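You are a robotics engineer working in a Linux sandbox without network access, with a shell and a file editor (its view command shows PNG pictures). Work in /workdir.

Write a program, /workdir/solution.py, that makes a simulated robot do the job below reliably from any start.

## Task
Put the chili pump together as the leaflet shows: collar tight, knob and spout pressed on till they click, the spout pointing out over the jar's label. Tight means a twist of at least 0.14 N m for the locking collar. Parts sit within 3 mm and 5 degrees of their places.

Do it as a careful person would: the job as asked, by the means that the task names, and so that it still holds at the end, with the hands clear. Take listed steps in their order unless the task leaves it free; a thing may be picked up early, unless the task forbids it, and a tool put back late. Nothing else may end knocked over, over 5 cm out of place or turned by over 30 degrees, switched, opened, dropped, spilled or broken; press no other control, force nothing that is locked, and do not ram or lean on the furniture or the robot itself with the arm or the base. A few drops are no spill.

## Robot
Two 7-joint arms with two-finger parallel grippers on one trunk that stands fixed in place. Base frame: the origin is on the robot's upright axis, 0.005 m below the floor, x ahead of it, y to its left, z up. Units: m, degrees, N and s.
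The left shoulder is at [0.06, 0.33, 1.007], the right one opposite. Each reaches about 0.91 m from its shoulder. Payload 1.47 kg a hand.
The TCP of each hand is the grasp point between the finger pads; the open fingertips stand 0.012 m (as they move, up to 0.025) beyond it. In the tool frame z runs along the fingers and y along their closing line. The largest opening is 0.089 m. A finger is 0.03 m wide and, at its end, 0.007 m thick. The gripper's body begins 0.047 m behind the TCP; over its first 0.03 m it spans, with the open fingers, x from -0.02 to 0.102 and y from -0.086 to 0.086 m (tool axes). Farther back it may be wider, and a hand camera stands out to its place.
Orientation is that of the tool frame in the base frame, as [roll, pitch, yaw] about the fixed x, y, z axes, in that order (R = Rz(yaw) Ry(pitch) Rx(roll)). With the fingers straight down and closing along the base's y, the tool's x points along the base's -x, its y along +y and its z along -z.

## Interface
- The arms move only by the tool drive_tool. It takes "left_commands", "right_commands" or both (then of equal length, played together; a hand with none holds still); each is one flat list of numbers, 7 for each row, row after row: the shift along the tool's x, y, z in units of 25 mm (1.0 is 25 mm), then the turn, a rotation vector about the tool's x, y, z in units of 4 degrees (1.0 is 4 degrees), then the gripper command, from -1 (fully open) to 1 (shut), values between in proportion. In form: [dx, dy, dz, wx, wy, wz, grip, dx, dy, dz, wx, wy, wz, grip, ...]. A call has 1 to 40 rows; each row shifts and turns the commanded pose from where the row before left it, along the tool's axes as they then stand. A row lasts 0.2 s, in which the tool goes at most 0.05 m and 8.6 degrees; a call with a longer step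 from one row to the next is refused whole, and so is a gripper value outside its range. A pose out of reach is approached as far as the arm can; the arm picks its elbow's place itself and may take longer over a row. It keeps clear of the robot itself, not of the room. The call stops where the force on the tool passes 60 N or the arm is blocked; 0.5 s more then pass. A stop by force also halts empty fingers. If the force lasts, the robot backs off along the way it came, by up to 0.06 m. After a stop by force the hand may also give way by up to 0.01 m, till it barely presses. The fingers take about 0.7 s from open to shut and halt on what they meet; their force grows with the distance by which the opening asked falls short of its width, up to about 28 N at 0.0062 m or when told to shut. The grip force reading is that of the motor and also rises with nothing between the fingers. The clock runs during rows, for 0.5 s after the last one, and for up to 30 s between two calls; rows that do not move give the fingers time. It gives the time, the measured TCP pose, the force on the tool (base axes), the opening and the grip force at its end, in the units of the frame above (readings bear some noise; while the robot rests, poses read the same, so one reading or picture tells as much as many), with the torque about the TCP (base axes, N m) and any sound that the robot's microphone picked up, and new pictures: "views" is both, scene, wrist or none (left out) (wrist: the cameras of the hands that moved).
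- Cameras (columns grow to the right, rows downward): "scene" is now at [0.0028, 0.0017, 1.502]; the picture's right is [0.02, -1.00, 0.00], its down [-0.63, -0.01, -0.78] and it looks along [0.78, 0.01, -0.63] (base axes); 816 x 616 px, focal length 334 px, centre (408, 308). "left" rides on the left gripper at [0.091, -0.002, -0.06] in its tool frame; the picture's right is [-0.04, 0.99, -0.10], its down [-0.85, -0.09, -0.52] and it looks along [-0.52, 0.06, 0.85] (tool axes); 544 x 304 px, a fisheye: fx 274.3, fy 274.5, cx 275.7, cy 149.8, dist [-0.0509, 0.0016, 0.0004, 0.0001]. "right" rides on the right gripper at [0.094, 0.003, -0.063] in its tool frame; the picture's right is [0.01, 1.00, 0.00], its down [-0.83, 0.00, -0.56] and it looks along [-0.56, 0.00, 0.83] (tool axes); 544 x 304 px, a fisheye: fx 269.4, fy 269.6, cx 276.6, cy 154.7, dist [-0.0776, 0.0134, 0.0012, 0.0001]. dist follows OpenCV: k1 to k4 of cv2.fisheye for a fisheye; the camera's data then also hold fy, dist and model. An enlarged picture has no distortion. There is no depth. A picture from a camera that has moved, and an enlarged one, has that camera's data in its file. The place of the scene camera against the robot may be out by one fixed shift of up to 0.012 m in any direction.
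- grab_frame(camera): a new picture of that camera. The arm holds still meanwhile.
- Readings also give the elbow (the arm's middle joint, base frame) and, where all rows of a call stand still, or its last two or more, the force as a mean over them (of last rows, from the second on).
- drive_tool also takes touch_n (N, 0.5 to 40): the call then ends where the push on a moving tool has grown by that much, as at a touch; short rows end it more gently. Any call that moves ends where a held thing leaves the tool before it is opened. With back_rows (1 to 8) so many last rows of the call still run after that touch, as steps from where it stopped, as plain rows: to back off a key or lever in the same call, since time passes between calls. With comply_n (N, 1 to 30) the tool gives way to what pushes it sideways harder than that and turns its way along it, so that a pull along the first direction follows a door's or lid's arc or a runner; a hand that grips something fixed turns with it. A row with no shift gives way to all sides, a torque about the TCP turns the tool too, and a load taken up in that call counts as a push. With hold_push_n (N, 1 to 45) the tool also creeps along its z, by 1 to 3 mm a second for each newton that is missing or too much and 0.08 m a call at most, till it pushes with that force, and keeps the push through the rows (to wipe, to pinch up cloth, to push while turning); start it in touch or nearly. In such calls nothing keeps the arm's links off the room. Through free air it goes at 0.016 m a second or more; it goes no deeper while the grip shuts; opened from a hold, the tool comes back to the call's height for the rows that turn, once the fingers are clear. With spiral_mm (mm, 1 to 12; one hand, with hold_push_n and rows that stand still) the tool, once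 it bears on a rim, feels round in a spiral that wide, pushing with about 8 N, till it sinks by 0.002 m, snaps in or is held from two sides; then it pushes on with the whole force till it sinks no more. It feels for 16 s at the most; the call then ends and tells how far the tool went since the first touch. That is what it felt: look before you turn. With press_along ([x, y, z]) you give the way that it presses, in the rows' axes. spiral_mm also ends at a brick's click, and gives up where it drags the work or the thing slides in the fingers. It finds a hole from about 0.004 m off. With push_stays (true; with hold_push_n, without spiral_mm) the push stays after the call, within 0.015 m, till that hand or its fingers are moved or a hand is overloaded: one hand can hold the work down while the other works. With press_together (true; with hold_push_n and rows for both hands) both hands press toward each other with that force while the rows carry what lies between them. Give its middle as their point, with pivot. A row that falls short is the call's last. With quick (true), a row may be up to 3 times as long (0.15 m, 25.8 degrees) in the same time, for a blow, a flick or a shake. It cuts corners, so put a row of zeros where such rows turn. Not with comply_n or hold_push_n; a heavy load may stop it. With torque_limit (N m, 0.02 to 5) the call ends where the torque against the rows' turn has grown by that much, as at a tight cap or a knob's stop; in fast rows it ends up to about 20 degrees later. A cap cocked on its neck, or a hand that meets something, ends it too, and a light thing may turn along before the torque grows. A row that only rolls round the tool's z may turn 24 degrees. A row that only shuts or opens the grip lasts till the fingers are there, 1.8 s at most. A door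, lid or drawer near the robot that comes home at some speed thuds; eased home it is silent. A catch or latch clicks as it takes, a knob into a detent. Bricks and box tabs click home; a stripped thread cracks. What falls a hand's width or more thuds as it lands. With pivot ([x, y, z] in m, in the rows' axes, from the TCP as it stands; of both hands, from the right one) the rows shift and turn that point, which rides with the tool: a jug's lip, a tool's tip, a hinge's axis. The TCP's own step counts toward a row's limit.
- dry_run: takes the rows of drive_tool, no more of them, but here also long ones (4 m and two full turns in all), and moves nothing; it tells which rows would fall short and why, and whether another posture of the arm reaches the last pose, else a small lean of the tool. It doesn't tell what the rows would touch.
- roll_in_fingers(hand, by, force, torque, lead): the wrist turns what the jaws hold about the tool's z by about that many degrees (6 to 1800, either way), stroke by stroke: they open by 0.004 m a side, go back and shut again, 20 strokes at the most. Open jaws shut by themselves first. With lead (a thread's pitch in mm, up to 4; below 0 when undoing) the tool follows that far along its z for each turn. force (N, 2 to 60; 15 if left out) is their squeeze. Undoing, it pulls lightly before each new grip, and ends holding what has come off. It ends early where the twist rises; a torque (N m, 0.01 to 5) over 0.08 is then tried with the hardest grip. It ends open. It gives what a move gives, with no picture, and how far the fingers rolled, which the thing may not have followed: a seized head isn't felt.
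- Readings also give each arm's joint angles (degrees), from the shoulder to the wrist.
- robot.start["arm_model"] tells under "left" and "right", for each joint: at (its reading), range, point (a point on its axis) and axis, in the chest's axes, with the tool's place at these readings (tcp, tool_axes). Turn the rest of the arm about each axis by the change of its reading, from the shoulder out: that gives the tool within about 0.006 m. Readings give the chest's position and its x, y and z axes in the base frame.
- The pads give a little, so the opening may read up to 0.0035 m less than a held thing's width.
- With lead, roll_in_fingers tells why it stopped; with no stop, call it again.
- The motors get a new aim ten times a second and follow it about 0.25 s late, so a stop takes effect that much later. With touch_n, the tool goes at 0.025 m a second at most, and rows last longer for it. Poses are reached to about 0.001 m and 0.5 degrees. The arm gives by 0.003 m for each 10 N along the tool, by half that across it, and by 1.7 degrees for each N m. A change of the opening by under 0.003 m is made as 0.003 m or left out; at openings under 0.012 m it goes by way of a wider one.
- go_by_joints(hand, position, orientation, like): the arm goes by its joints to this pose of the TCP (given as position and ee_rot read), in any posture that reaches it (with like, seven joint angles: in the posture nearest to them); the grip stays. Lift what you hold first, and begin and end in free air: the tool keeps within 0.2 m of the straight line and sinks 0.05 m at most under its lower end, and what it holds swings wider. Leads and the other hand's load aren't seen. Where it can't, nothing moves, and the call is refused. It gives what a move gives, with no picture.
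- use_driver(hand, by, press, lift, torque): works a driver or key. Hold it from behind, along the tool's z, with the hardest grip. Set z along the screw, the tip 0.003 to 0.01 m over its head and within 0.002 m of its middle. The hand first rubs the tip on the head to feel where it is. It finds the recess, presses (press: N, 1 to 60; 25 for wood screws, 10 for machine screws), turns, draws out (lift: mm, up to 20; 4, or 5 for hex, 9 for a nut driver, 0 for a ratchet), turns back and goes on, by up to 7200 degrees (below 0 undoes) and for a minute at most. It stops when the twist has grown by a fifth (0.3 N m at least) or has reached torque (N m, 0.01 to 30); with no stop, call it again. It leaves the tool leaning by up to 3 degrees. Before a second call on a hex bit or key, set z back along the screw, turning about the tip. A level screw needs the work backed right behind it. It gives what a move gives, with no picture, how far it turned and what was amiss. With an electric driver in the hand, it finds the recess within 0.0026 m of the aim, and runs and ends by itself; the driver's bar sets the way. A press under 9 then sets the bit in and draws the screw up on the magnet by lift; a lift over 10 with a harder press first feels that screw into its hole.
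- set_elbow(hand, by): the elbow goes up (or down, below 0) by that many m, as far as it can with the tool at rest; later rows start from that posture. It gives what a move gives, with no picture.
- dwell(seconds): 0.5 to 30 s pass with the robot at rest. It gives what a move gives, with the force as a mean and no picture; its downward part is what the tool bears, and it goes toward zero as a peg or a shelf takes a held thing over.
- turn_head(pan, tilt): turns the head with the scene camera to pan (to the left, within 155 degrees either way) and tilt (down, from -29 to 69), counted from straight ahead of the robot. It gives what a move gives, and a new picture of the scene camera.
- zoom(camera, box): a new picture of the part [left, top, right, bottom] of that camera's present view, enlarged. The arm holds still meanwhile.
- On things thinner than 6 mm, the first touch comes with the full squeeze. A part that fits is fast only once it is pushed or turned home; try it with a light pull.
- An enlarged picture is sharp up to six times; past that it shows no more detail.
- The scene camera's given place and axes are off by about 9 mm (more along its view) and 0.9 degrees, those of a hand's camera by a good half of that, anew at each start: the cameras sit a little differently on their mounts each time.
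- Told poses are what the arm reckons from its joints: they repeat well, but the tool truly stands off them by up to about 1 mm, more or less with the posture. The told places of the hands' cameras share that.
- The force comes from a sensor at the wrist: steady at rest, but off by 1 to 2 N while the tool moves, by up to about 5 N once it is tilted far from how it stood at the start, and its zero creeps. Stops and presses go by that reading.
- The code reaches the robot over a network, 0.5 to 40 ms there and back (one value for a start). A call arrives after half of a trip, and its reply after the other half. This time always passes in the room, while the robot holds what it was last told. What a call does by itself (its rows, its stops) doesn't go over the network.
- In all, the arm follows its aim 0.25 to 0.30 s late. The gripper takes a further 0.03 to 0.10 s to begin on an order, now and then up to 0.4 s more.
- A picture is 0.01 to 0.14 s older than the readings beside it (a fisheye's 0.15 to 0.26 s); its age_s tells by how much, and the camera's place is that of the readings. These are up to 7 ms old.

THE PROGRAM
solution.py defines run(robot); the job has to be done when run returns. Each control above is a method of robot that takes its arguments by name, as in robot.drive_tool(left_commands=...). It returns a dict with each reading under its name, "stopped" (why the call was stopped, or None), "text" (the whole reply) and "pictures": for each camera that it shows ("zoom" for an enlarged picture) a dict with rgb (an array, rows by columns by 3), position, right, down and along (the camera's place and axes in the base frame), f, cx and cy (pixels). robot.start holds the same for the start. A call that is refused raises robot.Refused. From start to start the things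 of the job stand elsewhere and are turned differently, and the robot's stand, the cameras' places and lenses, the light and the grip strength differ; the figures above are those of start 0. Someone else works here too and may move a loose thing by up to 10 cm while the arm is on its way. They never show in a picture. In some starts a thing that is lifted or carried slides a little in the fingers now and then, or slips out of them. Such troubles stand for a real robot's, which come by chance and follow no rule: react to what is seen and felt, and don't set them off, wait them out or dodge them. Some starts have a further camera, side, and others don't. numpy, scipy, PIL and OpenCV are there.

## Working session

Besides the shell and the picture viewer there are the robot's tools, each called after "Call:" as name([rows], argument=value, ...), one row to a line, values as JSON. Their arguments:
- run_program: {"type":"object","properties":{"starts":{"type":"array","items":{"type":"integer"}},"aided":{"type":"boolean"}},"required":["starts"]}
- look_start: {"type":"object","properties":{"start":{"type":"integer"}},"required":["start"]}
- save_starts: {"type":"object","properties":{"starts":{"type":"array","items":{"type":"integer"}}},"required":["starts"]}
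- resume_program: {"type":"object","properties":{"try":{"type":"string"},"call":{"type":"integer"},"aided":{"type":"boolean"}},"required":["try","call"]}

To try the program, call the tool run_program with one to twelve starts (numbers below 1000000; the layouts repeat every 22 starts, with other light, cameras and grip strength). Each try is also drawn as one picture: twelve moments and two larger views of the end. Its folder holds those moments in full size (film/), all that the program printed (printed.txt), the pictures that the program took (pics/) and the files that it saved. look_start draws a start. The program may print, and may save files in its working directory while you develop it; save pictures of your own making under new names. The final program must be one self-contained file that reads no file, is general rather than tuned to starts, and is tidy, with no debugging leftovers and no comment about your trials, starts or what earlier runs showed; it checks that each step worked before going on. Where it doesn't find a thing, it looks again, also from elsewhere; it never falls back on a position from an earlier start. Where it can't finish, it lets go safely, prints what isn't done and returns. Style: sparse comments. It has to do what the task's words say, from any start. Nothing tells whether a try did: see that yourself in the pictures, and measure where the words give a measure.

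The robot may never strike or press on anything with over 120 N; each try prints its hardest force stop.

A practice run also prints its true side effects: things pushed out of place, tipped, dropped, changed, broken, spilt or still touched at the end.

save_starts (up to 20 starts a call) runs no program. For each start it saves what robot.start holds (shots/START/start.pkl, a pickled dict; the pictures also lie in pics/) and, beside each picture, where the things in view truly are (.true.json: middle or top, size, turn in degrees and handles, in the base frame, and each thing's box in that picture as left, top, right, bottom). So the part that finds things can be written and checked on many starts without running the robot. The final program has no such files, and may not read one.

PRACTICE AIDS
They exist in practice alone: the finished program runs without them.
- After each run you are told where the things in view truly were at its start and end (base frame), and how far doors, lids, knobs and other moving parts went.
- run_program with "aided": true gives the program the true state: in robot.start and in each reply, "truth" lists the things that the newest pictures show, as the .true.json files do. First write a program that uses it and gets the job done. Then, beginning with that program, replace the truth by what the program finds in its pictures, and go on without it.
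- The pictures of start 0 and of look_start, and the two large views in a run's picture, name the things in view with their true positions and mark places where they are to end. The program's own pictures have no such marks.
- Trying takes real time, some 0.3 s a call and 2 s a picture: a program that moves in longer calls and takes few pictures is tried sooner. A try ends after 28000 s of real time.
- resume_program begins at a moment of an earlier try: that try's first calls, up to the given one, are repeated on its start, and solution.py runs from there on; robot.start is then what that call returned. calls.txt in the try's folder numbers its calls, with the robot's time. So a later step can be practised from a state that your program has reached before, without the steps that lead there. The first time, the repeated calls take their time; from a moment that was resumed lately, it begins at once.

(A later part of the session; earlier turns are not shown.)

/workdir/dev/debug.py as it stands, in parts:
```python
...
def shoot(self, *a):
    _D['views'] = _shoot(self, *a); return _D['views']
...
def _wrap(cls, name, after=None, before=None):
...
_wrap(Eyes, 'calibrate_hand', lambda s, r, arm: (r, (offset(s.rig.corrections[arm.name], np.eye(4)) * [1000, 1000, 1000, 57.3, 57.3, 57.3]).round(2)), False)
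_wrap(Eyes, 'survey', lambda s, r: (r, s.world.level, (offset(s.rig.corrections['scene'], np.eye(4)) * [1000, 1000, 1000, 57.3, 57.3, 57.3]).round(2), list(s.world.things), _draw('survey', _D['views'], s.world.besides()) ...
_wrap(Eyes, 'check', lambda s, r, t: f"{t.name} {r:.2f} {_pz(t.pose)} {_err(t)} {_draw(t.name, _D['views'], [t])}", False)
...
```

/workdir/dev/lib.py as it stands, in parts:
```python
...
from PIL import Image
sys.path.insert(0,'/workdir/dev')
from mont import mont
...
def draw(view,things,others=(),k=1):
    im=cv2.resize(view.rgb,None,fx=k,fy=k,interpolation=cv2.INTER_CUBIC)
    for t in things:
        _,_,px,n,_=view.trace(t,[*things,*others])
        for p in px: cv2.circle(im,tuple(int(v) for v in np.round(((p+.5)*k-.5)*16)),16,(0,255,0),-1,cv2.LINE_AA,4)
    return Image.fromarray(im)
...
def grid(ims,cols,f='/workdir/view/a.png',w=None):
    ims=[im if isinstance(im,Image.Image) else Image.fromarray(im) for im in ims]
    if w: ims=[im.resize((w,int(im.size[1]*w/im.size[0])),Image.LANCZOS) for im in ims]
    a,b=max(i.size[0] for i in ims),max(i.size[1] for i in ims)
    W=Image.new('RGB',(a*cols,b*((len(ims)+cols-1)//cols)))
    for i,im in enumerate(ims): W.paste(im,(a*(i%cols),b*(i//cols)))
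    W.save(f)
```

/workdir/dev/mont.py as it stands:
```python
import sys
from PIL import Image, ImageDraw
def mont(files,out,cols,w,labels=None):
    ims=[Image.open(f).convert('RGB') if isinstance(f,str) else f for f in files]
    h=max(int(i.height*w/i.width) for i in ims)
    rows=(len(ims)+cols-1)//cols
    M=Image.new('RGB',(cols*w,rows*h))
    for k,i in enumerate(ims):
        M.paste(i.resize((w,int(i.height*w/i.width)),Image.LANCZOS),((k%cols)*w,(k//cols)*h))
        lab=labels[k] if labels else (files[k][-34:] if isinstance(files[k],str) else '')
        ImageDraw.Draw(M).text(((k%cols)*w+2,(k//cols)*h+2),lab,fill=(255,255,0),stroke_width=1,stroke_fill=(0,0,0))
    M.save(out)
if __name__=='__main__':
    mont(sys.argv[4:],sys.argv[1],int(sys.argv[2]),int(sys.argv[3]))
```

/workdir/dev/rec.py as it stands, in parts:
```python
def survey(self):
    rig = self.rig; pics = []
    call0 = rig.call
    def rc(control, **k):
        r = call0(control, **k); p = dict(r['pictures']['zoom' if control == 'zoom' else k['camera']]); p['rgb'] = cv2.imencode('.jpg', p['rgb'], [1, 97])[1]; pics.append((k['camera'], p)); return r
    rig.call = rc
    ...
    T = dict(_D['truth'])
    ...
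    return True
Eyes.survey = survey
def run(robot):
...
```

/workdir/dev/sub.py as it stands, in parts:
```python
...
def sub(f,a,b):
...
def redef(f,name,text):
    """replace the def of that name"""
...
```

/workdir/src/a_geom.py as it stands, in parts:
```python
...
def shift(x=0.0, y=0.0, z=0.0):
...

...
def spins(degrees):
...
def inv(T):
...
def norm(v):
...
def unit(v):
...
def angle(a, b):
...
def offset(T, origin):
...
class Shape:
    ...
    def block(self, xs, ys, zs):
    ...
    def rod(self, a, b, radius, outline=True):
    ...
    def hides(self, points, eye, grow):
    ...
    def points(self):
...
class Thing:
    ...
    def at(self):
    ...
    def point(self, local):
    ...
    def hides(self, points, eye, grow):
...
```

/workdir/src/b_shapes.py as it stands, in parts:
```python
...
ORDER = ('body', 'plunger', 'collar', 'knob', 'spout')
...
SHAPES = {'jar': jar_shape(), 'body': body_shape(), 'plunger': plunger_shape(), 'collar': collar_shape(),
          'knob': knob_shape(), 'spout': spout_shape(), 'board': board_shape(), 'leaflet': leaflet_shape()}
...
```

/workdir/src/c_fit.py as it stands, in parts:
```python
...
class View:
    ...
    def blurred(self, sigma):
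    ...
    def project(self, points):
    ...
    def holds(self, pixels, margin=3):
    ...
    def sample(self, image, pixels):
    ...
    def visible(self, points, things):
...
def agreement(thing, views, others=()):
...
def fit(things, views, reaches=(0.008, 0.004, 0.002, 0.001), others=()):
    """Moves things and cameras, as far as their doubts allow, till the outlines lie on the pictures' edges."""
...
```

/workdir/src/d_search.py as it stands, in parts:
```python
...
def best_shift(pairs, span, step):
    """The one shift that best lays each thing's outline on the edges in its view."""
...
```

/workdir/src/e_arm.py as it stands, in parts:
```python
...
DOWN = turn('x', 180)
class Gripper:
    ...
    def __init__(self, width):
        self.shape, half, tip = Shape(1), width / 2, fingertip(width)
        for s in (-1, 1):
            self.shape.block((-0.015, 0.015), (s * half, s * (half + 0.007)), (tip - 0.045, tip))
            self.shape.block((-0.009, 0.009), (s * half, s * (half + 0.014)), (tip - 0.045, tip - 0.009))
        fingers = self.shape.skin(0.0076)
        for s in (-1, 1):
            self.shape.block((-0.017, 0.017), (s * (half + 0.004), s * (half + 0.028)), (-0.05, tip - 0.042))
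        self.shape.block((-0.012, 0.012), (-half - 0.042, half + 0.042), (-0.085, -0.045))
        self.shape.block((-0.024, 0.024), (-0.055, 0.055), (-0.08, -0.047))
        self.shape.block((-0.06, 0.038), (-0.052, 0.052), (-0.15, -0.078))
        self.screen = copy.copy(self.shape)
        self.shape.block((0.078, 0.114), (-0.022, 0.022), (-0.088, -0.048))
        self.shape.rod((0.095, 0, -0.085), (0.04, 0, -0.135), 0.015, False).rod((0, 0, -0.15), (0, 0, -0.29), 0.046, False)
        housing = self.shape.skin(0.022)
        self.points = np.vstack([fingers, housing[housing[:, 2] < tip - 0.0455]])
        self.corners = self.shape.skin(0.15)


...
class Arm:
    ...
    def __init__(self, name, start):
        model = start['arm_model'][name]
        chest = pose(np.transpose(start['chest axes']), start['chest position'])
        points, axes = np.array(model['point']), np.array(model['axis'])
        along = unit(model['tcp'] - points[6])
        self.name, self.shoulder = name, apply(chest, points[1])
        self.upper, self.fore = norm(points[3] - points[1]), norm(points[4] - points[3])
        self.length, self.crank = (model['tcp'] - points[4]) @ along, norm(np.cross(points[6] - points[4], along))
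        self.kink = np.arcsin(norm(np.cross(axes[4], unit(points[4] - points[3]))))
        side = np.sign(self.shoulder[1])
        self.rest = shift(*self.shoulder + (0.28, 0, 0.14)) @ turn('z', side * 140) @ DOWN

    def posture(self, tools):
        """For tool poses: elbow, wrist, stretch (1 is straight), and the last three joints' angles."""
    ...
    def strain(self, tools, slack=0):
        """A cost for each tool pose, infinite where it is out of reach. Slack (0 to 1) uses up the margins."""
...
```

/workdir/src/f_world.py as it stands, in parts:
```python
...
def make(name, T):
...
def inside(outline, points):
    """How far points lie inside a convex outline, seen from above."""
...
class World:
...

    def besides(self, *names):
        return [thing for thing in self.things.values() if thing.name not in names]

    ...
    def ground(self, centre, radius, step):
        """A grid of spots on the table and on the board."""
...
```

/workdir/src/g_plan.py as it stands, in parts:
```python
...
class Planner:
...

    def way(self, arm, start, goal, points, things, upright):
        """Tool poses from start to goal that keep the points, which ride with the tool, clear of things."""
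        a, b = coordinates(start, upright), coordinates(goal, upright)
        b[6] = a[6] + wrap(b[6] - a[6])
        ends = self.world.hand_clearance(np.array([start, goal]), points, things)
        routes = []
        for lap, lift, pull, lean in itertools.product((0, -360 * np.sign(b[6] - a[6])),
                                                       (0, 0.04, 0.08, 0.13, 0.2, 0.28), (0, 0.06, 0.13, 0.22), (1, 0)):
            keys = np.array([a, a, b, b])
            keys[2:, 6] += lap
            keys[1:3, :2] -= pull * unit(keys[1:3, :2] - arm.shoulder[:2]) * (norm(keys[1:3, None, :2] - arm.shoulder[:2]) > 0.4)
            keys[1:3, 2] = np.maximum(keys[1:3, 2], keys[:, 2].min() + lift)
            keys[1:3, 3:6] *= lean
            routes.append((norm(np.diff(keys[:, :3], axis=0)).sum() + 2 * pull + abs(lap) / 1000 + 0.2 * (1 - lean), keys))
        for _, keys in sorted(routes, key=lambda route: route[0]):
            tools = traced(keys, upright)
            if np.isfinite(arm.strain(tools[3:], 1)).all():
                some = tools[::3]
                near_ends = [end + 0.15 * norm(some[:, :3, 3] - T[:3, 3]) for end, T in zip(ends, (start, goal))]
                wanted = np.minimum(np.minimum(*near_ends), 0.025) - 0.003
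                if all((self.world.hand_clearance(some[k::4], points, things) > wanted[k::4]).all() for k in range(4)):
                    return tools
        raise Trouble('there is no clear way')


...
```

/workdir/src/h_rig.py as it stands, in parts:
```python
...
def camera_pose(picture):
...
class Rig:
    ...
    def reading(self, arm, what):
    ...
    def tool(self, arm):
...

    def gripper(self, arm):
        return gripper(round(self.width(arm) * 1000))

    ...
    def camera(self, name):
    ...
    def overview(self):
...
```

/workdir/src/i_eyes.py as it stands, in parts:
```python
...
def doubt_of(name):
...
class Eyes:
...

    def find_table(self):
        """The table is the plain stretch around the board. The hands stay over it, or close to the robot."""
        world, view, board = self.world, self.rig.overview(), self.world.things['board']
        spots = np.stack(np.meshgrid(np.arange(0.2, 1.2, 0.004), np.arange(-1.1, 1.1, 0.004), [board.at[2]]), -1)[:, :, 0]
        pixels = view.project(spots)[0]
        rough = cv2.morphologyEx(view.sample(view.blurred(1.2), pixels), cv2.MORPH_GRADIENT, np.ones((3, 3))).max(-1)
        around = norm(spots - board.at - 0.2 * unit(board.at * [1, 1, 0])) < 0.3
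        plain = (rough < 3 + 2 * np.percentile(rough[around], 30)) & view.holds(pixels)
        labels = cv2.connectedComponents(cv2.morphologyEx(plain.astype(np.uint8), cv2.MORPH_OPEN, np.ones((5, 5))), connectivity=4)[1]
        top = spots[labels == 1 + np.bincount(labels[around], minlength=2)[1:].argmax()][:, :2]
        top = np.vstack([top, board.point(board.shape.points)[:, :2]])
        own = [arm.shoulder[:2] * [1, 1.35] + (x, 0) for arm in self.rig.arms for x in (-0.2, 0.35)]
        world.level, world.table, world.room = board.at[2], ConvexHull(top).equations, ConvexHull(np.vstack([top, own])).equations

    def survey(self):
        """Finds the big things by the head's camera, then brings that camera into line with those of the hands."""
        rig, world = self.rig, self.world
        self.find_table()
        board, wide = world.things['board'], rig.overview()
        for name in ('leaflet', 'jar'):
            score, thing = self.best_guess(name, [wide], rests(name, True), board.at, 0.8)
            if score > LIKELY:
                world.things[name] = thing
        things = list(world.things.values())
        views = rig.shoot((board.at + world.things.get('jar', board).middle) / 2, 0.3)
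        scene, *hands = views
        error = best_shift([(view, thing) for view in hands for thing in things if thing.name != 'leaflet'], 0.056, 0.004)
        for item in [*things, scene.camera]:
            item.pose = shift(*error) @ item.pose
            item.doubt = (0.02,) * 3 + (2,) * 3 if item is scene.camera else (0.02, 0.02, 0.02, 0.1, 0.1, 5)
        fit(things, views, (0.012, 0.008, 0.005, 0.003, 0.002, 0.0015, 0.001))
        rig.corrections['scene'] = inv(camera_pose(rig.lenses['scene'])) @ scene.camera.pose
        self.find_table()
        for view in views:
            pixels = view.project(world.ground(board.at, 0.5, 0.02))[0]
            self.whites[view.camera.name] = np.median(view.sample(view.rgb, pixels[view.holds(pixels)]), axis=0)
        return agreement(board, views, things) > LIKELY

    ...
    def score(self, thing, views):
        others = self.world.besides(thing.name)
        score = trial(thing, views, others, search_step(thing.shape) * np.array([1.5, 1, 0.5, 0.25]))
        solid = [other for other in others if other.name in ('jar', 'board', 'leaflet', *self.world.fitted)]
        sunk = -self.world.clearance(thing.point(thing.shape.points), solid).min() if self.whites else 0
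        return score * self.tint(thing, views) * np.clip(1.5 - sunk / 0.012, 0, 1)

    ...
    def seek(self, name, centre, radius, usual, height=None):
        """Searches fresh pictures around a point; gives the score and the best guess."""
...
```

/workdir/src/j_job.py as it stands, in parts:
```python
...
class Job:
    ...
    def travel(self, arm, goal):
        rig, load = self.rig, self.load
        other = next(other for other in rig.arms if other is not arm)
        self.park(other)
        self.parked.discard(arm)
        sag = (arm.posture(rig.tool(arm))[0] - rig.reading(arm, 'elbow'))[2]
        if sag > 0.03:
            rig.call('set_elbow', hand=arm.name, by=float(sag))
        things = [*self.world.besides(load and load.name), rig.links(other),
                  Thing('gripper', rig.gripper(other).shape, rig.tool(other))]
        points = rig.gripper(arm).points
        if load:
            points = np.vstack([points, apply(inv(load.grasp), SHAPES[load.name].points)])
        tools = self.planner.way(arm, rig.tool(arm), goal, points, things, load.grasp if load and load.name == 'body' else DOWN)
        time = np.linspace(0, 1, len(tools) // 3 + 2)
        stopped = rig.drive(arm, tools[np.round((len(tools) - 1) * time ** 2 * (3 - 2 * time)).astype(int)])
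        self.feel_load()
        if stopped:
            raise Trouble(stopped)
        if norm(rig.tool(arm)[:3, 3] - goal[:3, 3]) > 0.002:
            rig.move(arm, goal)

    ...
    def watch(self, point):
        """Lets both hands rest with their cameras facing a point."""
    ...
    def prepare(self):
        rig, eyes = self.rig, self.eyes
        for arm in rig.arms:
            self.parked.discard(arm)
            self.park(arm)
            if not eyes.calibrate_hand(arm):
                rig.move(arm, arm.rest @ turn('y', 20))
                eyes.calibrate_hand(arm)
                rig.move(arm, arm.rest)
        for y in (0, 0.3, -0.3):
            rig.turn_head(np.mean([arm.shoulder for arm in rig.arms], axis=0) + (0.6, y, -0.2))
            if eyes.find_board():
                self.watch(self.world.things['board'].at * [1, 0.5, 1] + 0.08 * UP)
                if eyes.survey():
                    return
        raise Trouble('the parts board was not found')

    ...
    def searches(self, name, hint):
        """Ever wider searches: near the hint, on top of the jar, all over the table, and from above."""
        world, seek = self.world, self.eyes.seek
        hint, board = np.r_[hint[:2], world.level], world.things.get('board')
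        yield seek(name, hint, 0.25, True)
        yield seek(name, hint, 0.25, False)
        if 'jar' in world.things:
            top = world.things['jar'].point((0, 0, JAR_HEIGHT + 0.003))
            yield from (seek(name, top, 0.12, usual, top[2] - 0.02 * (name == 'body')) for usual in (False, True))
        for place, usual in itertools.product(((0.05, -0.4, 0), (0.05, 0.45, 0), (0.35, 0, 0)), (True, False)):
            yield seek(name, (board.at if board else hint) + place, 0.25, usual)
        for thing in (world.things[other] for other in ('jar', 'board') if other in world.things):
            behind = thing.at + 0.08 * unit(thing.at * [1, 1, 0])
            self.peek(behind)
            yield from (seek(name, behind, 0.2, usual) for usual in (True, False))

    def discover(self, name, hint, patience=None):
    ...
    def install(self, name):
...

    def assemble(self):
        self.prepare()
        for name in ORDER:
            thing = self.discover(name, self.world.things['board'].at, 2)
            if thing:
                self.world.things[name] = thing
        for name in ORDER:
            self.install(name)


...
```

```bash
cd /workdir; mkdir -p rec; for d in runs/01[79]_* runs/020_*; do s=${d##*start}; [ -f $d/rec.pkl ] && cp $d/rec.pkl rec/$s.pkl; done; ls rec | wc -l
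cat > dev/replay.py <<'E'
from lib import *
import time
class Replay:
    class Refused(Exception): pass
    def __init__(s,k):
        s.R=R=pickle.load(open(f'/workdir/rec/{k}.pkl','rb')); s.start=dict(R['state'],pictures=R['lenses'])
        s.pics=sorted([(n,dict(p,rgb=cv2.imdecode(p['rgb'],1))) for n,p in R['pics']],key=lambda x:x[1]['f']); s.n=0
    def grab_frame(s,camera): return dict(text='',pictures={camera:[p for n,p in s.pics if n=='scene'][0]})
    def zoom(s,camera,box):
        L=s.R['lenses'][camera]; l,t,r,b=box; s.n+=1
        c=(np.array([(l,t),(r,t),(r,b),(l,b)],float)-[L['cx'],L['cy']])/[L['f'],L.get('fy',L['f'])]
        if 'dist' in L: c=cv2.fisheye.undistortPoints(c[None],np.eye(3),np.array(L['dist'],float))[0]; size=np.array([544,544])
        else: size=np.array([816,616])
        f=(size/np.ptp(c,axis=0)).min(); cc=size/2-f*(c.min(0)+c.max(0))/2; out=np.zeros((size[1],size[0],3),np.uint8)
        for n,p in s.pics:
            if n!=camera: continue
            k=f/p['f']; im=cv2.GaussianBlur(p['rgb'],(0,0),.35/k) if k<.7 else p['rgb']
            M=np.array([[k,0,cc[0]-.5-k*(p['cx']-.5)],[0,k,cc[1]-.5-k*(p['cy']-.5)]])
            w=cv2.warpAffine(im,M,tuple(map(int,size)),flags=cv2.INTER_CUBIC,borderMode=cv2.BORDER_REPLICATE); m=cv2.warpAffine((im.max(2)>0).astype(np.uint8),M,tuple(map(int,size)),flags=0)>0
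            out[m]=w[m]; last=p
        return dict(text='',pictures={'zoom':dict(last,rgb=out,f=f,cx=cc[0],cy=cc[1])})
def job(k):
    r=Replay(k); J=Job(r); J.rig.mounts=r.R['mounts']; J.rig.corrections=dict(r.R['corrections']); J.world.things['board']=make('board',r.R['board']); J.T=r.R['truth']; J.r=r
    J.peek=lambda p:None; J.watch=lambda p:None
    return J
E
cat > /tmp/e.py <<'E'
import sys; sys.path.insert(0,'/workdir/dev')
from sub import *
sub('e','''        side = np.sign(self.shoulder[1])
''','''        self.roll_sign = np.sign(axes[6] @ along)
        side = np.sign(self.shoulder[1])
''')
sub('g',"def way(self, arm, start, goal, points, things, upright):","def way(self, arm, start, roll, goal, points, things, upright):")
sub('g','''            if np.isfinite(arm.strain(tools[3:], 1)).all():
''','''            fine = np.isfinite(arm.strain(tools, 1))
            first = fine.argmax()
            if first < 25 and fine[first:].all() and abs(arm.posture(tools[first])[5] - roll) < 150:
''')
sub('j','''        tools = self.planner.way(arm, rig.tool(arm), goal, points, things, load.grasp if load and load.name == 'body' else DOWN)
''','''        upright = load.grasp if load and load.name == 'body' else DOWN
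        tools = self.planner.way(arm, rig.tool(arm), rig.roll(arm), goal, points, things, upright)
''')
sub('h','''    def gripper(self, arm):''','''    def roll(self, arm):
        return arm.roll_sign * self.reading(arm, 'joint angles')[6]

    def gripper(self, arm):''')
redef('i','survey','''
    def match_cameras(self):
        """Brings the head's camera into line with those of the hands, by what all three see."""
        rig, world = self.rig, self.world
        board, things = world.things['board'], world.besides('leaflet')
        views = rig.shoot((board.at + world.things.get('jar', board).middle) / 2, 0.26)
        scene, *hands = views
        error = best_shift([(view, board) for view in hands], 0.056, 0.004) if len(things) == 1 else np.zeros(3)
        for item in [*things, scene.camera]:
            item.pose, item.doubt = shift(*error) @ item.pose, (0.02,) * 3 + doubt_of(item.name)[3:]
        scene.camera.doubt = (0.012,) * 3 + (2,) * 3
        fit(things, views, (0.008, 0.005, 0.003, 0.002, 0.0015, 0.001))
        if agreement(board, hands, things) < 0.35:
            return False
        rig.corrections['scene'] = inv(camera_pose(rig.lenses['scene'])) @ scene.camera.pose
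        self.find_table()
        for view in views:
            pixels = view.project(view.visible(world.ground(board.at, 0.5, 0.02), things))[0]
            self.whites[view.camera.name] = np.median(view.sample(view.rgb, pixels), axis=0)
        return True
''')
sub('j',"if eyes.survey():","if eyes.match_cameras():")
sub('/workdir/dev/debug.py',"_wrap(Eyes, 'survey'","_wrap(Eyes, 'match_cameras'")
sub('/workdir/dev/rec.py',"Eyes.survey","Eyes.match_cameras")
E
python /tmp/e.py; cd dev; cat > t3.py <<'E'
from replay import *
ims=[]
for k in [k for k in range(22) if k!=20]:
    J=job(k); t0=time.time(); ok=J.eyes.match_cameras(); W=J.world
    print(k,ok,'level err %.1f'%((W.level-J.T['jar']['foot_top_z'][0])*1000),(offset(J.rig.corrections['scene'],np.eye(4))*[1e3,1e3,1e3,57.3,57.3,57.3]).round(1),[(n,v.astype(int).tolist()) for n,v in J.eyes.whites.items()], J.T.get('leaflet',{}).get('centre'),J.T.get('leaflet',{}).get('yaw'))
    v=J.rig.overview(); im=v.rgb.copy()
    sp=W.ground(W.things['board'].at,1.2,.01); sp=sp[inside(W.table,sp)<-.008]
    for p in v.project(sp)[0]: cv2.circle(im,tuple(p.astype(int).tolist()),2,(0,255,0),-1)
    ims.append(im[:400])
grid(ims,4,w=450)
E
python t3.py
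```

```text
21
0 True level err -0.7 [-18.6  -9.9  -4.3  -0.7   0.3   0.7] [('scene', [182, 187, 151]), ('left', [157, 152, 117]), ('right', [175, 174, 142])] None None
1 True level err -0.7 [  1.5 -11.1   5.9  -0.2   1.3   0.2] [('scene', [177, 152, 148]), ('left', [185, 154, 150]), ('right', [187, 166, 161])] None None
2 True level err -3.5 [-14.4  -3.4  20.3  -0.4   0.3   0.6] [('scene', [152, 141, 131]), ('left', [135, 125, 114]), ('right', [171, 162, 153])] None None
3 True level err -2.1 [-12.2   1.3  10.4   0.5  -0.1  -0.1] [('scene', [170, 156, 139]), ('left', [167, 151, 134]), ('right', [169, 160, 145])] None None
4 True level err -1.0 [-1.9 -0.2 -3.4  0.2 -0.2  0.5] [('scene', [215, 193, 183]), ('left', [175, 151, 139]), ('right', [187, 161, 152])] None None
5 True level err -2.3 [ 9.6 -2.7 -2.3 -0.3 -0.3 -0.4] [('scene', [172, 170, 161]), ('left', [155, 157, 151]), ('right', [192, 194, 185])] None None
6 True level err -1.7 [-5.5  5.2 -5.1  0.1  1.1  0.2] [('scene', [197, 163, 160]), ('left', [186, 151, 148]), ('right', [191, 162, 159])] None None
7 True level err -0.2 [ -4.6 -13.3  21.3  -0.1   0.6   0. ] [('scene', [184, 166, 157]), ('left', [168, 146, 140]), ('right', [196, 187, 180])] None None
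8 True level err -3.7 [ 7.   8.8 10.6 -0.4  0.4  0.2] [('scene', [180, 165, 148]), ('left', [187, 174, 155]), ('right', [167, 184, 186])] None None
9 True level err -1.0 [-11.2  13.7  -3.   -1.1  -0.2   0.5] [('scene', [219, 198, 181]), ('left', [192, 178, 160]), ('right', [194, 179, 164])] None None
10 True level err -0.5 [ 2.2  1.2 14.8 -0.2  0.  -0.3] [('scene', [186, 164, 148]), ('left', [155, 133, 118]), ('right', [205, 178, 161])] None None
11 True level err -0.7 [-3.4  0.9 10.4  0.   0.7  1.6] [('scene', [173, 152, 141]), ('left', [152, 124, 108]), ('right', [194, 164, 140])] None None
12 True level err -1.5 [ 2.4 -2.6 10.4 -0.1  0.4  0.3] [('scene', [172, 159, 151]), ('left', [173, 146, 133]), ('right', [211, 196, 190])] None None
13 True level err 0.4 [-1.2  4.8  7.9 -0.4  0.3 -0.5] [('scene', [248, 235, 228]), ('left', [213, 184, 172]), ('right', [227, 214, 205])] None None
14 True level err -2.3 [-6.  -4.4  8.5 -0.1  0.7 -0.3] [('scene', [231, 205, 193]), ('left', [216, 198, 191]), ('right', [226, 202, 193])] None None
15 True level err -3.5 [ 9.9 11.7 -2.1 -0.1 -0.3  0.2] [('scene', [219, 193, 179]), ('left', [198, 180, 170]), ('right', [224, 195, 177])] None None
16 True level err -1.6 [ -0.   -0.4 -22.5  -0.    0.4   0.6] [('scene', [181, 178, 152]), ('left', [154, 152, 131]), ('right', [173, 174, 148])] None None
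17 True level err -3.0 [-8.1 -4.9 15.5  0.2  0.2  0. ] [('scene', [158, 156, 156]), ('left', [166, 139, 131]), ('right', [189, 165, 153])] None None
18 True level err 0.8 [-10.1  -2.6   9.2  -0.3  -0.1   0.5] [('scene', [222, 184, 169]), ('left', [169, 145, 137]), ('right', [215, 187, 173])] None None
19 True level err -3.4 [-5.3  6.2 10.2  1.5 -0.2  1.2] [('scene', [202, 158, 147]), ('left', [169, 140, 140]), ('right', [194, 163, 165])] None None
21 True level err -3.4 [-3.4  1.9  9.4 -0.3  0.7  0.1] [('scene', [182, 169, 161]), ('left', [167, 152, 140]), ('right', [182, 167, 169])] None None
```

View /workdir/view/a.png

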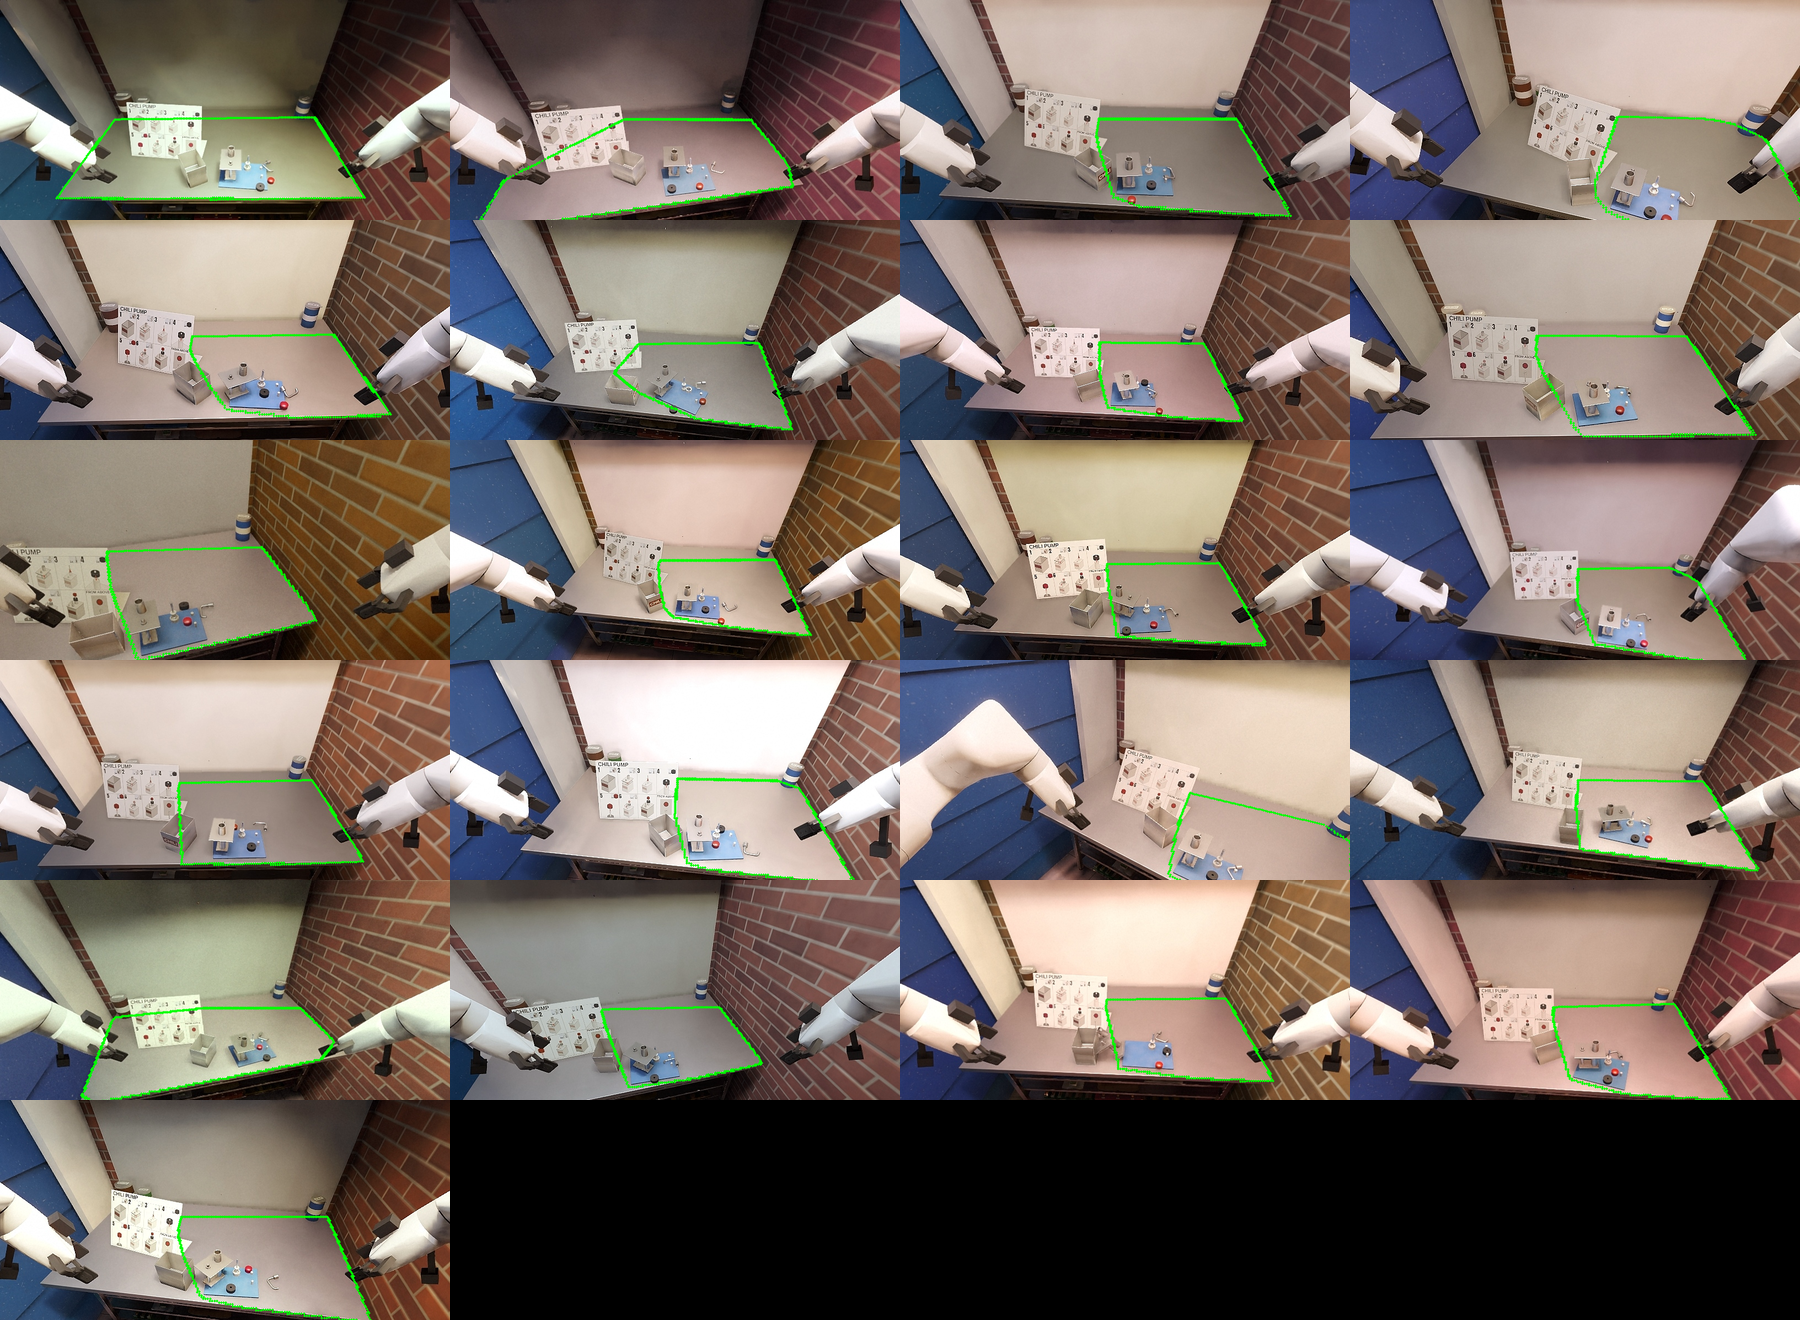

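```bash
cd /workdir; cat > /tmp/e.py <<'E'
import sys; sys.path.insert(0,'/workdir/dev')
from sub import *
sub('e','''        self.shape.block((-0.06, 0.038), (-0.052, 0.052), (-0.15, -0.078))
''','''        self.shape.block((-0.06, 0.038), (-0.052, 0.052), (-0.15, -0.078))
        self.shape.rod((0, 0, -0.15), (0, 0, -0.29), 0.046, False)
''')
sub('e',".rod((0, 0, -0.15), (0, 0, -0.29), 0.046, False)\n        housing","\n        housing")
redef('i','find_table','''
    def find_table(self):
        """The table is the plain stretch around the board, and any more of its colour along the same front edge."""
        world, view, board = self.world, self.rig.overview(), self.world.things['board']
        spots = np.stack(np.meshgrid(np.arange(0.2, 1.2, 0.004), np.arange(-1.1, 1.1, 0.004), [board.at[2]]), -1)[:, :, 0]
        pixels = view.project(spots)[0]
        above = view.sample(view.blurred(1.2), pixels)
        rough = cv2.morphologyEx(above, cv2.MORPH_GRADIENT, np.ones((3, 3))).max(-1)
        around = norm(spots - board.at - 0.2 * unit(board.at * [1, 1, 0])) < 0.3
        plain = (rough < 3 + 2 * np.percentile(rough[around], 30)) & view.holds(pixels)
        for screen in view.screens:
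            plain[plain] = ~screen.hides(spots[plain], view.camera.at, 0.01)
        plain = cv2.morphologyEx(plain.astype(np.uint8), cv2.MORPH_OPEN, np.ones((5, 5)))
        count, labels = cv2.connectedComponents(plain, connectivity=4)
        top = labels == 1 + np.bincount(labels[around], minlength=2)[1:].argmax()
        hull, colour = ConvexHull(np.vstack([spots[top], board.point(board.shape.hull)])[:, :2]), above[top].mean(0)
        front = hull.equations[np.argmax(norm(np.ptp(hull.points[hull.simplices], axis=1)) * (hull.equations[:, 0] < -0.8))]
        depth = inside(front[None], spots)
        for patch in (labels == label for label in range(1, count)):
            if patch.sum() > 400 and abs(depth[patch].min()) < 0.05 and angle(above[patch].mean(0), colour) < 3:
                top |= patch
        along = np.array([-front[1], front[0]])
        reach = np.r_[spots[top][:, :2] @ along, board.at[:2] @ along + np.array([-0.2, 0.2])]
        world.set_table(board.at[2], [side * along - (front[2] + back) * front[:2]
                                      for side in (reach.min(), reach.max()) for back in (-0.01, depth[top].max())],
                        [arm.shoulder[:2] * [1, 1.35] + (x, 0) for arm in self.rig.arms for x in (-0.2, 0.35)])
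''')
sub('f','''    def besides(self''','''    def set_table(self, level, corners, own_space):
        """The hands stay over the table, or in the robot's own space."""
        self.level, self.table, self.room = level, ConvexHull(corners).equations, ConvexHull(corners + own_space).equations

    def besides(self''')
E
python /tmp/e.py; cd dev; sed -i 's/^    print(k,ok.*$/    print(k,ok,W.table[:,2].round(2),end="; ")/; s/grid(ims,4,w=450)/grid(ims,5,w=330)/' t3.py; python t3.py
```

```text
0 True [ 0.5  -0.83 -0.64 -1.21]; 1 True [-0.72 -1.23  0.49 -0.76]; 2 True [-0.59 -1.25  0.53 -0.89]; 3 True [ 0.51 -0.36 -0.49 -1.41]; 4 True [-0.55 -1.29  0.61 -0.38]; 5 True [-0.28 -1.37  0.5  -1.18]; 6 True [ 0.53 -0.39 -0.51 -1.29]; 7 True [ 0.49 -0.7  -0.98 -1.21]; 8 True [ 0.52 -0.55 -0.7  -1.29]; 9 True [ 0.6  -0.4  -0.52 -1.34]; 10 True [ 0.56 -0.88 -0.61 -1.26]; 11 True [-0.7  -1.33  0.5  -0.79]; 12 True [-0.64 -1.22  0.52 -0.83]; 13 True [-0.7  -1.26  0.49 -0.94]; 14 True [-0.47 -1.27  0.51 -1.04]; 15 True [ 0.57 -0.83 -0.73 -1.29]; 16 True [ 0.5  -0.87 -0.6  -1.23]; 17 True [ 0.51 -0.63 -0.82 -1.27]; 18 True [-0.55 -1.3   0.58 -0.33]; 19 True [-0.48 -1.37  0.51 -0.52]; 21 True [-0.53 -1.29  0.49 -0.94]; 
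```

View /workdir/view/a.png

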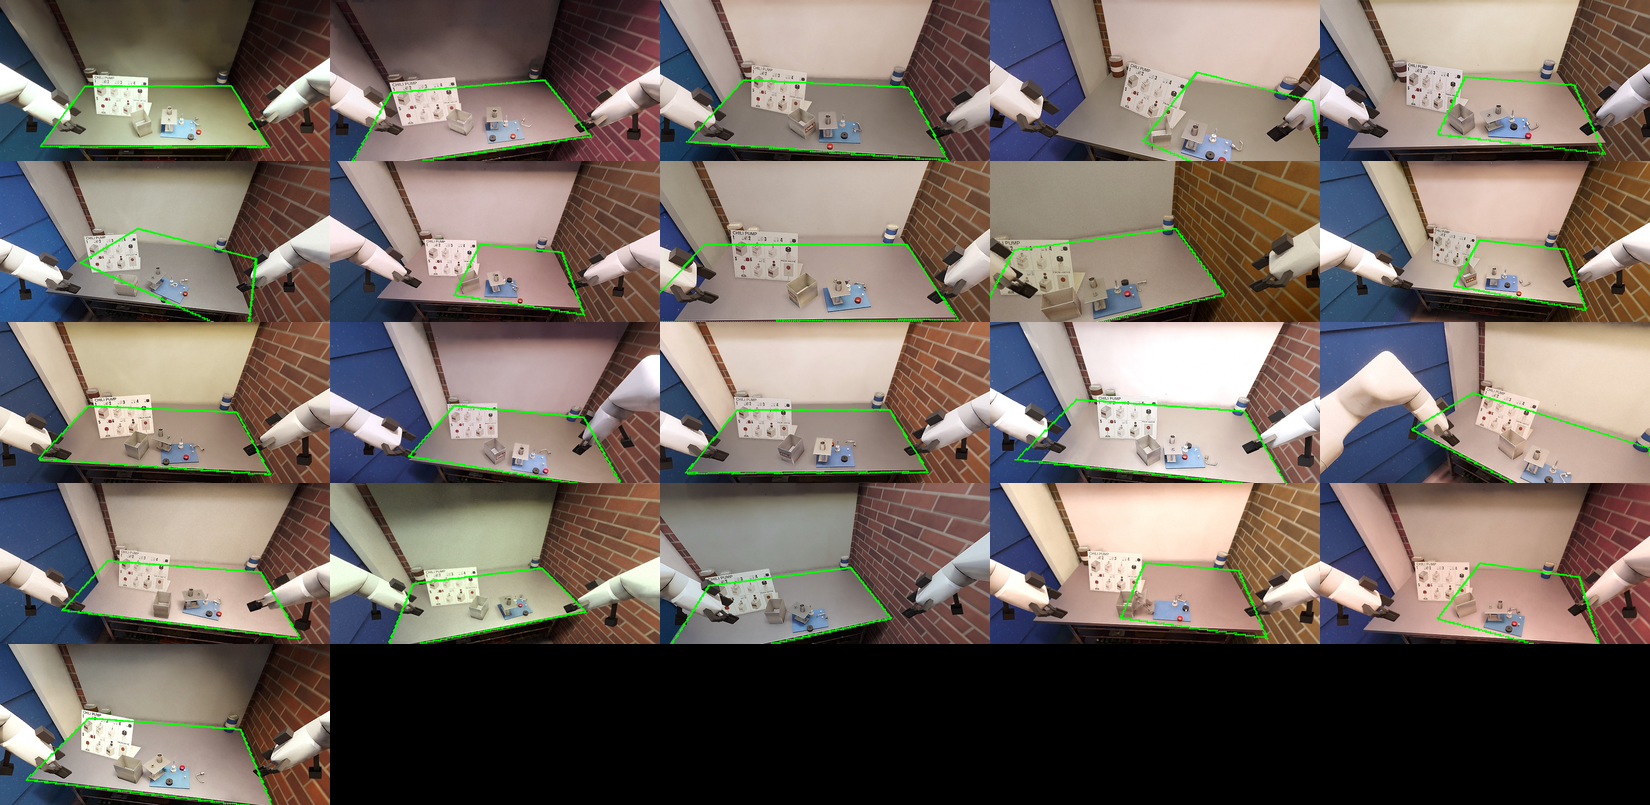

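```bash
cd /workdir; cat > /tmp/e.py <<'E'
import sys; sys.path.insert(0,'/workdir/dev')
from sub import *
redef('i','find_table','''
    def find_table(self):
        """The table begins at the strongest straight edge before the board, and goes on as far as its plain colour."""
        world, view, board = self.world, self.rig.overview(), self.world.things['board']
        spots = np.stack(np.meshgrid(np.arange(0.2, 1.2, 0.004), np.arange(-1.1, 1.1, 0.004), [board.at[2]]), -1)[:, :, 0]
        pixels = view.project(spots)[0]
        above, seen = view.sample(view.blurred(1.2), pixels), view.holds(pixels)
        for screen in view.screens:
            seen[seen] = ~screen.hides(spots[seen], view.camera.at, 0.01)
        near, edges = seen & (norm(spots - board.at) < 0.5), []
        brightening = np.gradient(above.sum(-1), axis=1)[near]
        for axes in spins(np.arange(-40, 40, 0.5))[:, :2, :2]:
            steps, depths = np.histogram((spots[near] - board.at)[:, :2] @ axes[:, 0], 50, (-0.45, -0.05), weights=brightening)
            edges.append((steps.max(), board.at[:2] + depths[steps.argmax() + 1] * axes[:, 0], axes))
        _, origin, axes = max(edges, key=lambda edge: edge[0])
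        depth, side = np.moveaxis((spots[..., :2] - origin) @ axes, -1, 0)
        rough = cv2.morphologyEx(above, cv2.MORPH_GRADIENT, np.ones((3, 3))).max(-1)
        plain = seen & (depth > 0) & (rough < 3 + 2 * np.percentile(rough[near & (depth > 0)], 30))
        count, labels = cv2.connectedComponents(cv2.morphologyEx(plain.astype(np.uint8), cv2.MORPH_OPEN, np.ones((5, 5))))
        top = labels == 1 + np.bincount(labels[near], minlength=2)[1:].argmax()
        colour = above[top].mean(0)
        for patch in (labels == label for label in range(1, count)):
            if patch.sum() > 400 and depth[patch].min() < 0.05 and angle(above[patch].mean(0), colour) < 3:
                top |= patch
        top |= norm(spots - board.at) < 0.35
        corners = [origin + axes @ (d, s) for d in (0, depth[top].max()) for s in (side[top].min(), side[top].max())]
        world.set_table(board.at[2], corners, [arm.shoulder[:2] * [1, 1.35] + (x, 0) for arm in self.rig.arms for x in (-0.2, 0.35)])
''')
E
python /tmp/e.py; cd dev; python t3.py >/dev/null
```

```text
(no output)
```

View /workdir/view/a.png

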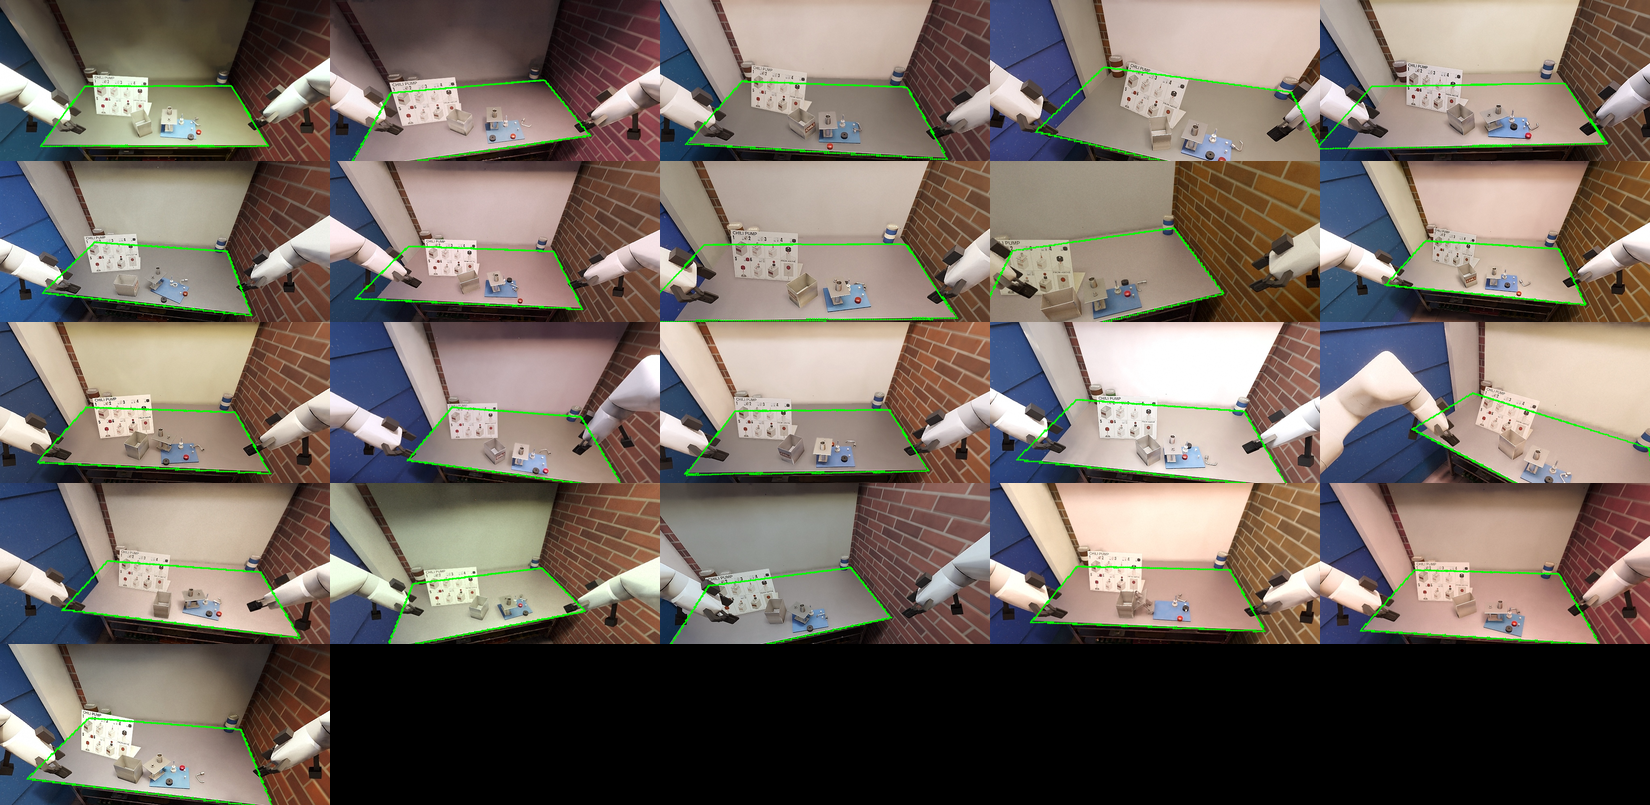

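```bash
cd /workdir; cat > /tmp/e.py <<'E'
import sys; sys.path.insert(0,'/workdir/dev')
from sub import *
sub('j','''        yield seek(name, hint, 0.25, True)
        yield seek(name, hint, 0.25, False)
''','''        yield from (seek(name, hint, 0.17 + 2 * SHAPES[name].radius, usual) for usual in (True, False))
''')
redef('j','assemble','''
    def survey(self):
        world = self.world
        for name in ('body', 'jar', 'leaflet', *ORDER[1:]):
            thing = self.discover(name, world.things['board'].at, 2)
            if thing:
                world.things[name] = thing
            if thing and name == 'jar':
                self.watch((thing.middle + world.things['board'].middle) / 2)
                self.eyes.match_cameras()

    def assemble(self):
        self.prepare()
        self.survey()
        for name in ORDER:
            self.install(name)
''')
sub('i',"('jar', 'board', 'leaflet', *self.world.fitted)]","('jar', 'body', 'board', 'leaflet', *self.world.fitted)]")
sub('i'," if self.whites else 0","")
E
python /tmp/e.py; cd dev; cat > t4.py <<'E'
from replay import *
ks=[int(a) for a in sys.argv[1:]] or [k for k in range(22) if k!=20]
def one(k):
    J=job(k); t0=time.time(); J.eyes.match_cameras(); W=J.world; sc={}; chk=J.eyes.check
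    def check(t):
        r=chk(t); sc.setdefault(t.name,[]).append('%.2f'%r); return r
    J.eyes.check=check; J.survey(); out=f'{k:2} {time.time()-t0:3.0f}s lv{(W.level-J.T["jar"]["foot_top_z"][0])*1000:4.1f}'
    for n in ('body','jar','leaflet','plunger','collar','knob','spout'):
        t=W.things.get(n); e=''
        if t and n in J.T: p=t.point(t.shape.points); e='%.0f'%(1000*min(norm((p.min(0)+p.max(0))/2-J.T[n]['centre']),norm(t.middle-J.T[n]['centre'])))
        out+=f" | {n[:2]} {'/'.join(s[1:] for s in sc.get(n,[]))} {e if t else 'NONE'}"
    pickle.dump(dict(things={n:t.pose for n,t in W.things.items()},level=W.level,table=W.table,room=W.room,fitted=[]),open(f'../rec/w{k}.pkl','wb'))
    v=J.rig.zoom('scene',W.things['board'].at+(.12,.2,.03),.36); draw(v,W.besides()).save(f'../view/s{k}.png'); return out
import multiprocessing as mp
cv2.setNumThreads(1)
with mp.Pool(2) as P:
    for o in P.imap(one,ks): print(o,flush=True)
grid([Image.open(f'../view/s{k}.png').crop((0,60,816,560)) for k in ks],4 if len(ks)>6 else 2,w=480 if len(ks)>6 else 816)
E
export OMP_NUM_THREADS=1 OPENBLAS_NUM_THREADS=1; python t4.py
```

```text
 0 114s lv-3.6 | bo .80 4 | ja .79 6 | le .66  | pl .80 1 | co .56/.52 3 | kn .87 3 | sp .58/.58 5
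 1  40s lv-2.4 | bo .83 4 | ja .80 4 | le .62  | pl .78 3 | co .68 3 | kn .57/.59 5 | sp .75 2
 2  35s lv-2.1 | bo .80 4 | ja .84 4 | le .56  | pl .85 6 | co .97 3 | kn .91 3 | sp .83 2
 3  38s lv-3.6 | bo .80 4 | ja .82 4 | le .64  | pl .86 3 | co .97 4 | kn .93 5 | sp .61 6
 4  35s lv-2.5 | bo .79 4 | ja .80 4 | le .57  | pl .85 4 | co .96 6 | kn .90 4 | sp .82 4
 5  33s lv-3.2 | bo .83 2 | ja .86 3 | le .58  | pl .82 2 | co .96 3 | kn .84 2 | sp .71 7
 6  35s lv-3.5 | bo .82 4 | ja .80 6 | le .59  | pl .78 3 | co .94 8 | kn .93 4 | sp .82 2
 7  49s lv-3.2 | bo .80 3 | ja .83 4 | le .62  | pl .69 6 | co .38/.62 8 | kn .91 5 | sp .83 6
 8  46s lv-4.8 | bo .84 4 | ja .78 5 | le .34 NONE | pl .78 1 | co .93 4 | kn .86 3 | sp .82 2
 9  34s lv-2.6 | bo .78 5 | ja .78 6 | le .62  | pl .87 6 | co .97 4 | kn .74 4 | sp .84 3
10  31s lv-3.6 | bo .84 4 | ja .83 6 | le .60  | pl .75 3 | co .94 2 | kn .94 2 | sp .80 1
11  33s lv-2.3 | bo .83 2 | ja .79 3 | le .63  | pl .80 3 | co .92 2 | kn .88 3 | sp .81 1
12  31s lv-3.4 | bo .81 4 | ja .83 7 | le .48  | pl .80 3 | co .97 3 | kn .84 4 | sp .79 1
13  33s lv-1.7 | bo .78 3 | ja .82 4 | le .63  | pl .74 4 | co .94 6 | kn .90 3 | sp .86 3
14  33s lv-4.4 | bo .81 5 | ja .82 6 | le .58  | pl .83 2 | co .97 4 | kn .91 3 | sp .80 1
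15  37s lv-5.3 | bo .83 5 | ja .84 5 | le .66  | pl .82 7 | co .96 4 | kn .90 3 | sp .70 9
16  36s lv-4.8 | bo .83 4 | ja .77 6 | le .60  | pl .69 3 | co .93 4 | kn .88 6 | sp .79 7
17  37s lv-3.2 | bo .80 3 | ja .74 6 | le .57  | pl .82 3 | co .93 4 | kn .83 3 | sp .87 2
18 141s lv-2.4 | bo .76 5 | ja .75 5 | le .60  | pl .80 4 | co .72 5 | kn .68 3 | sp .77 3
19  35s lv-4.1 | bo .80 4 | ja .83 7 | le .56  | pl .77 4 | co .97 5 | kn .90 7 | sp .72 3
21  35s lv-3.8 | bo .85 3 | ja .87 4 | le .57  | pl .76 4 | co .96 4 | kn .89 4 | sp .86 2
```

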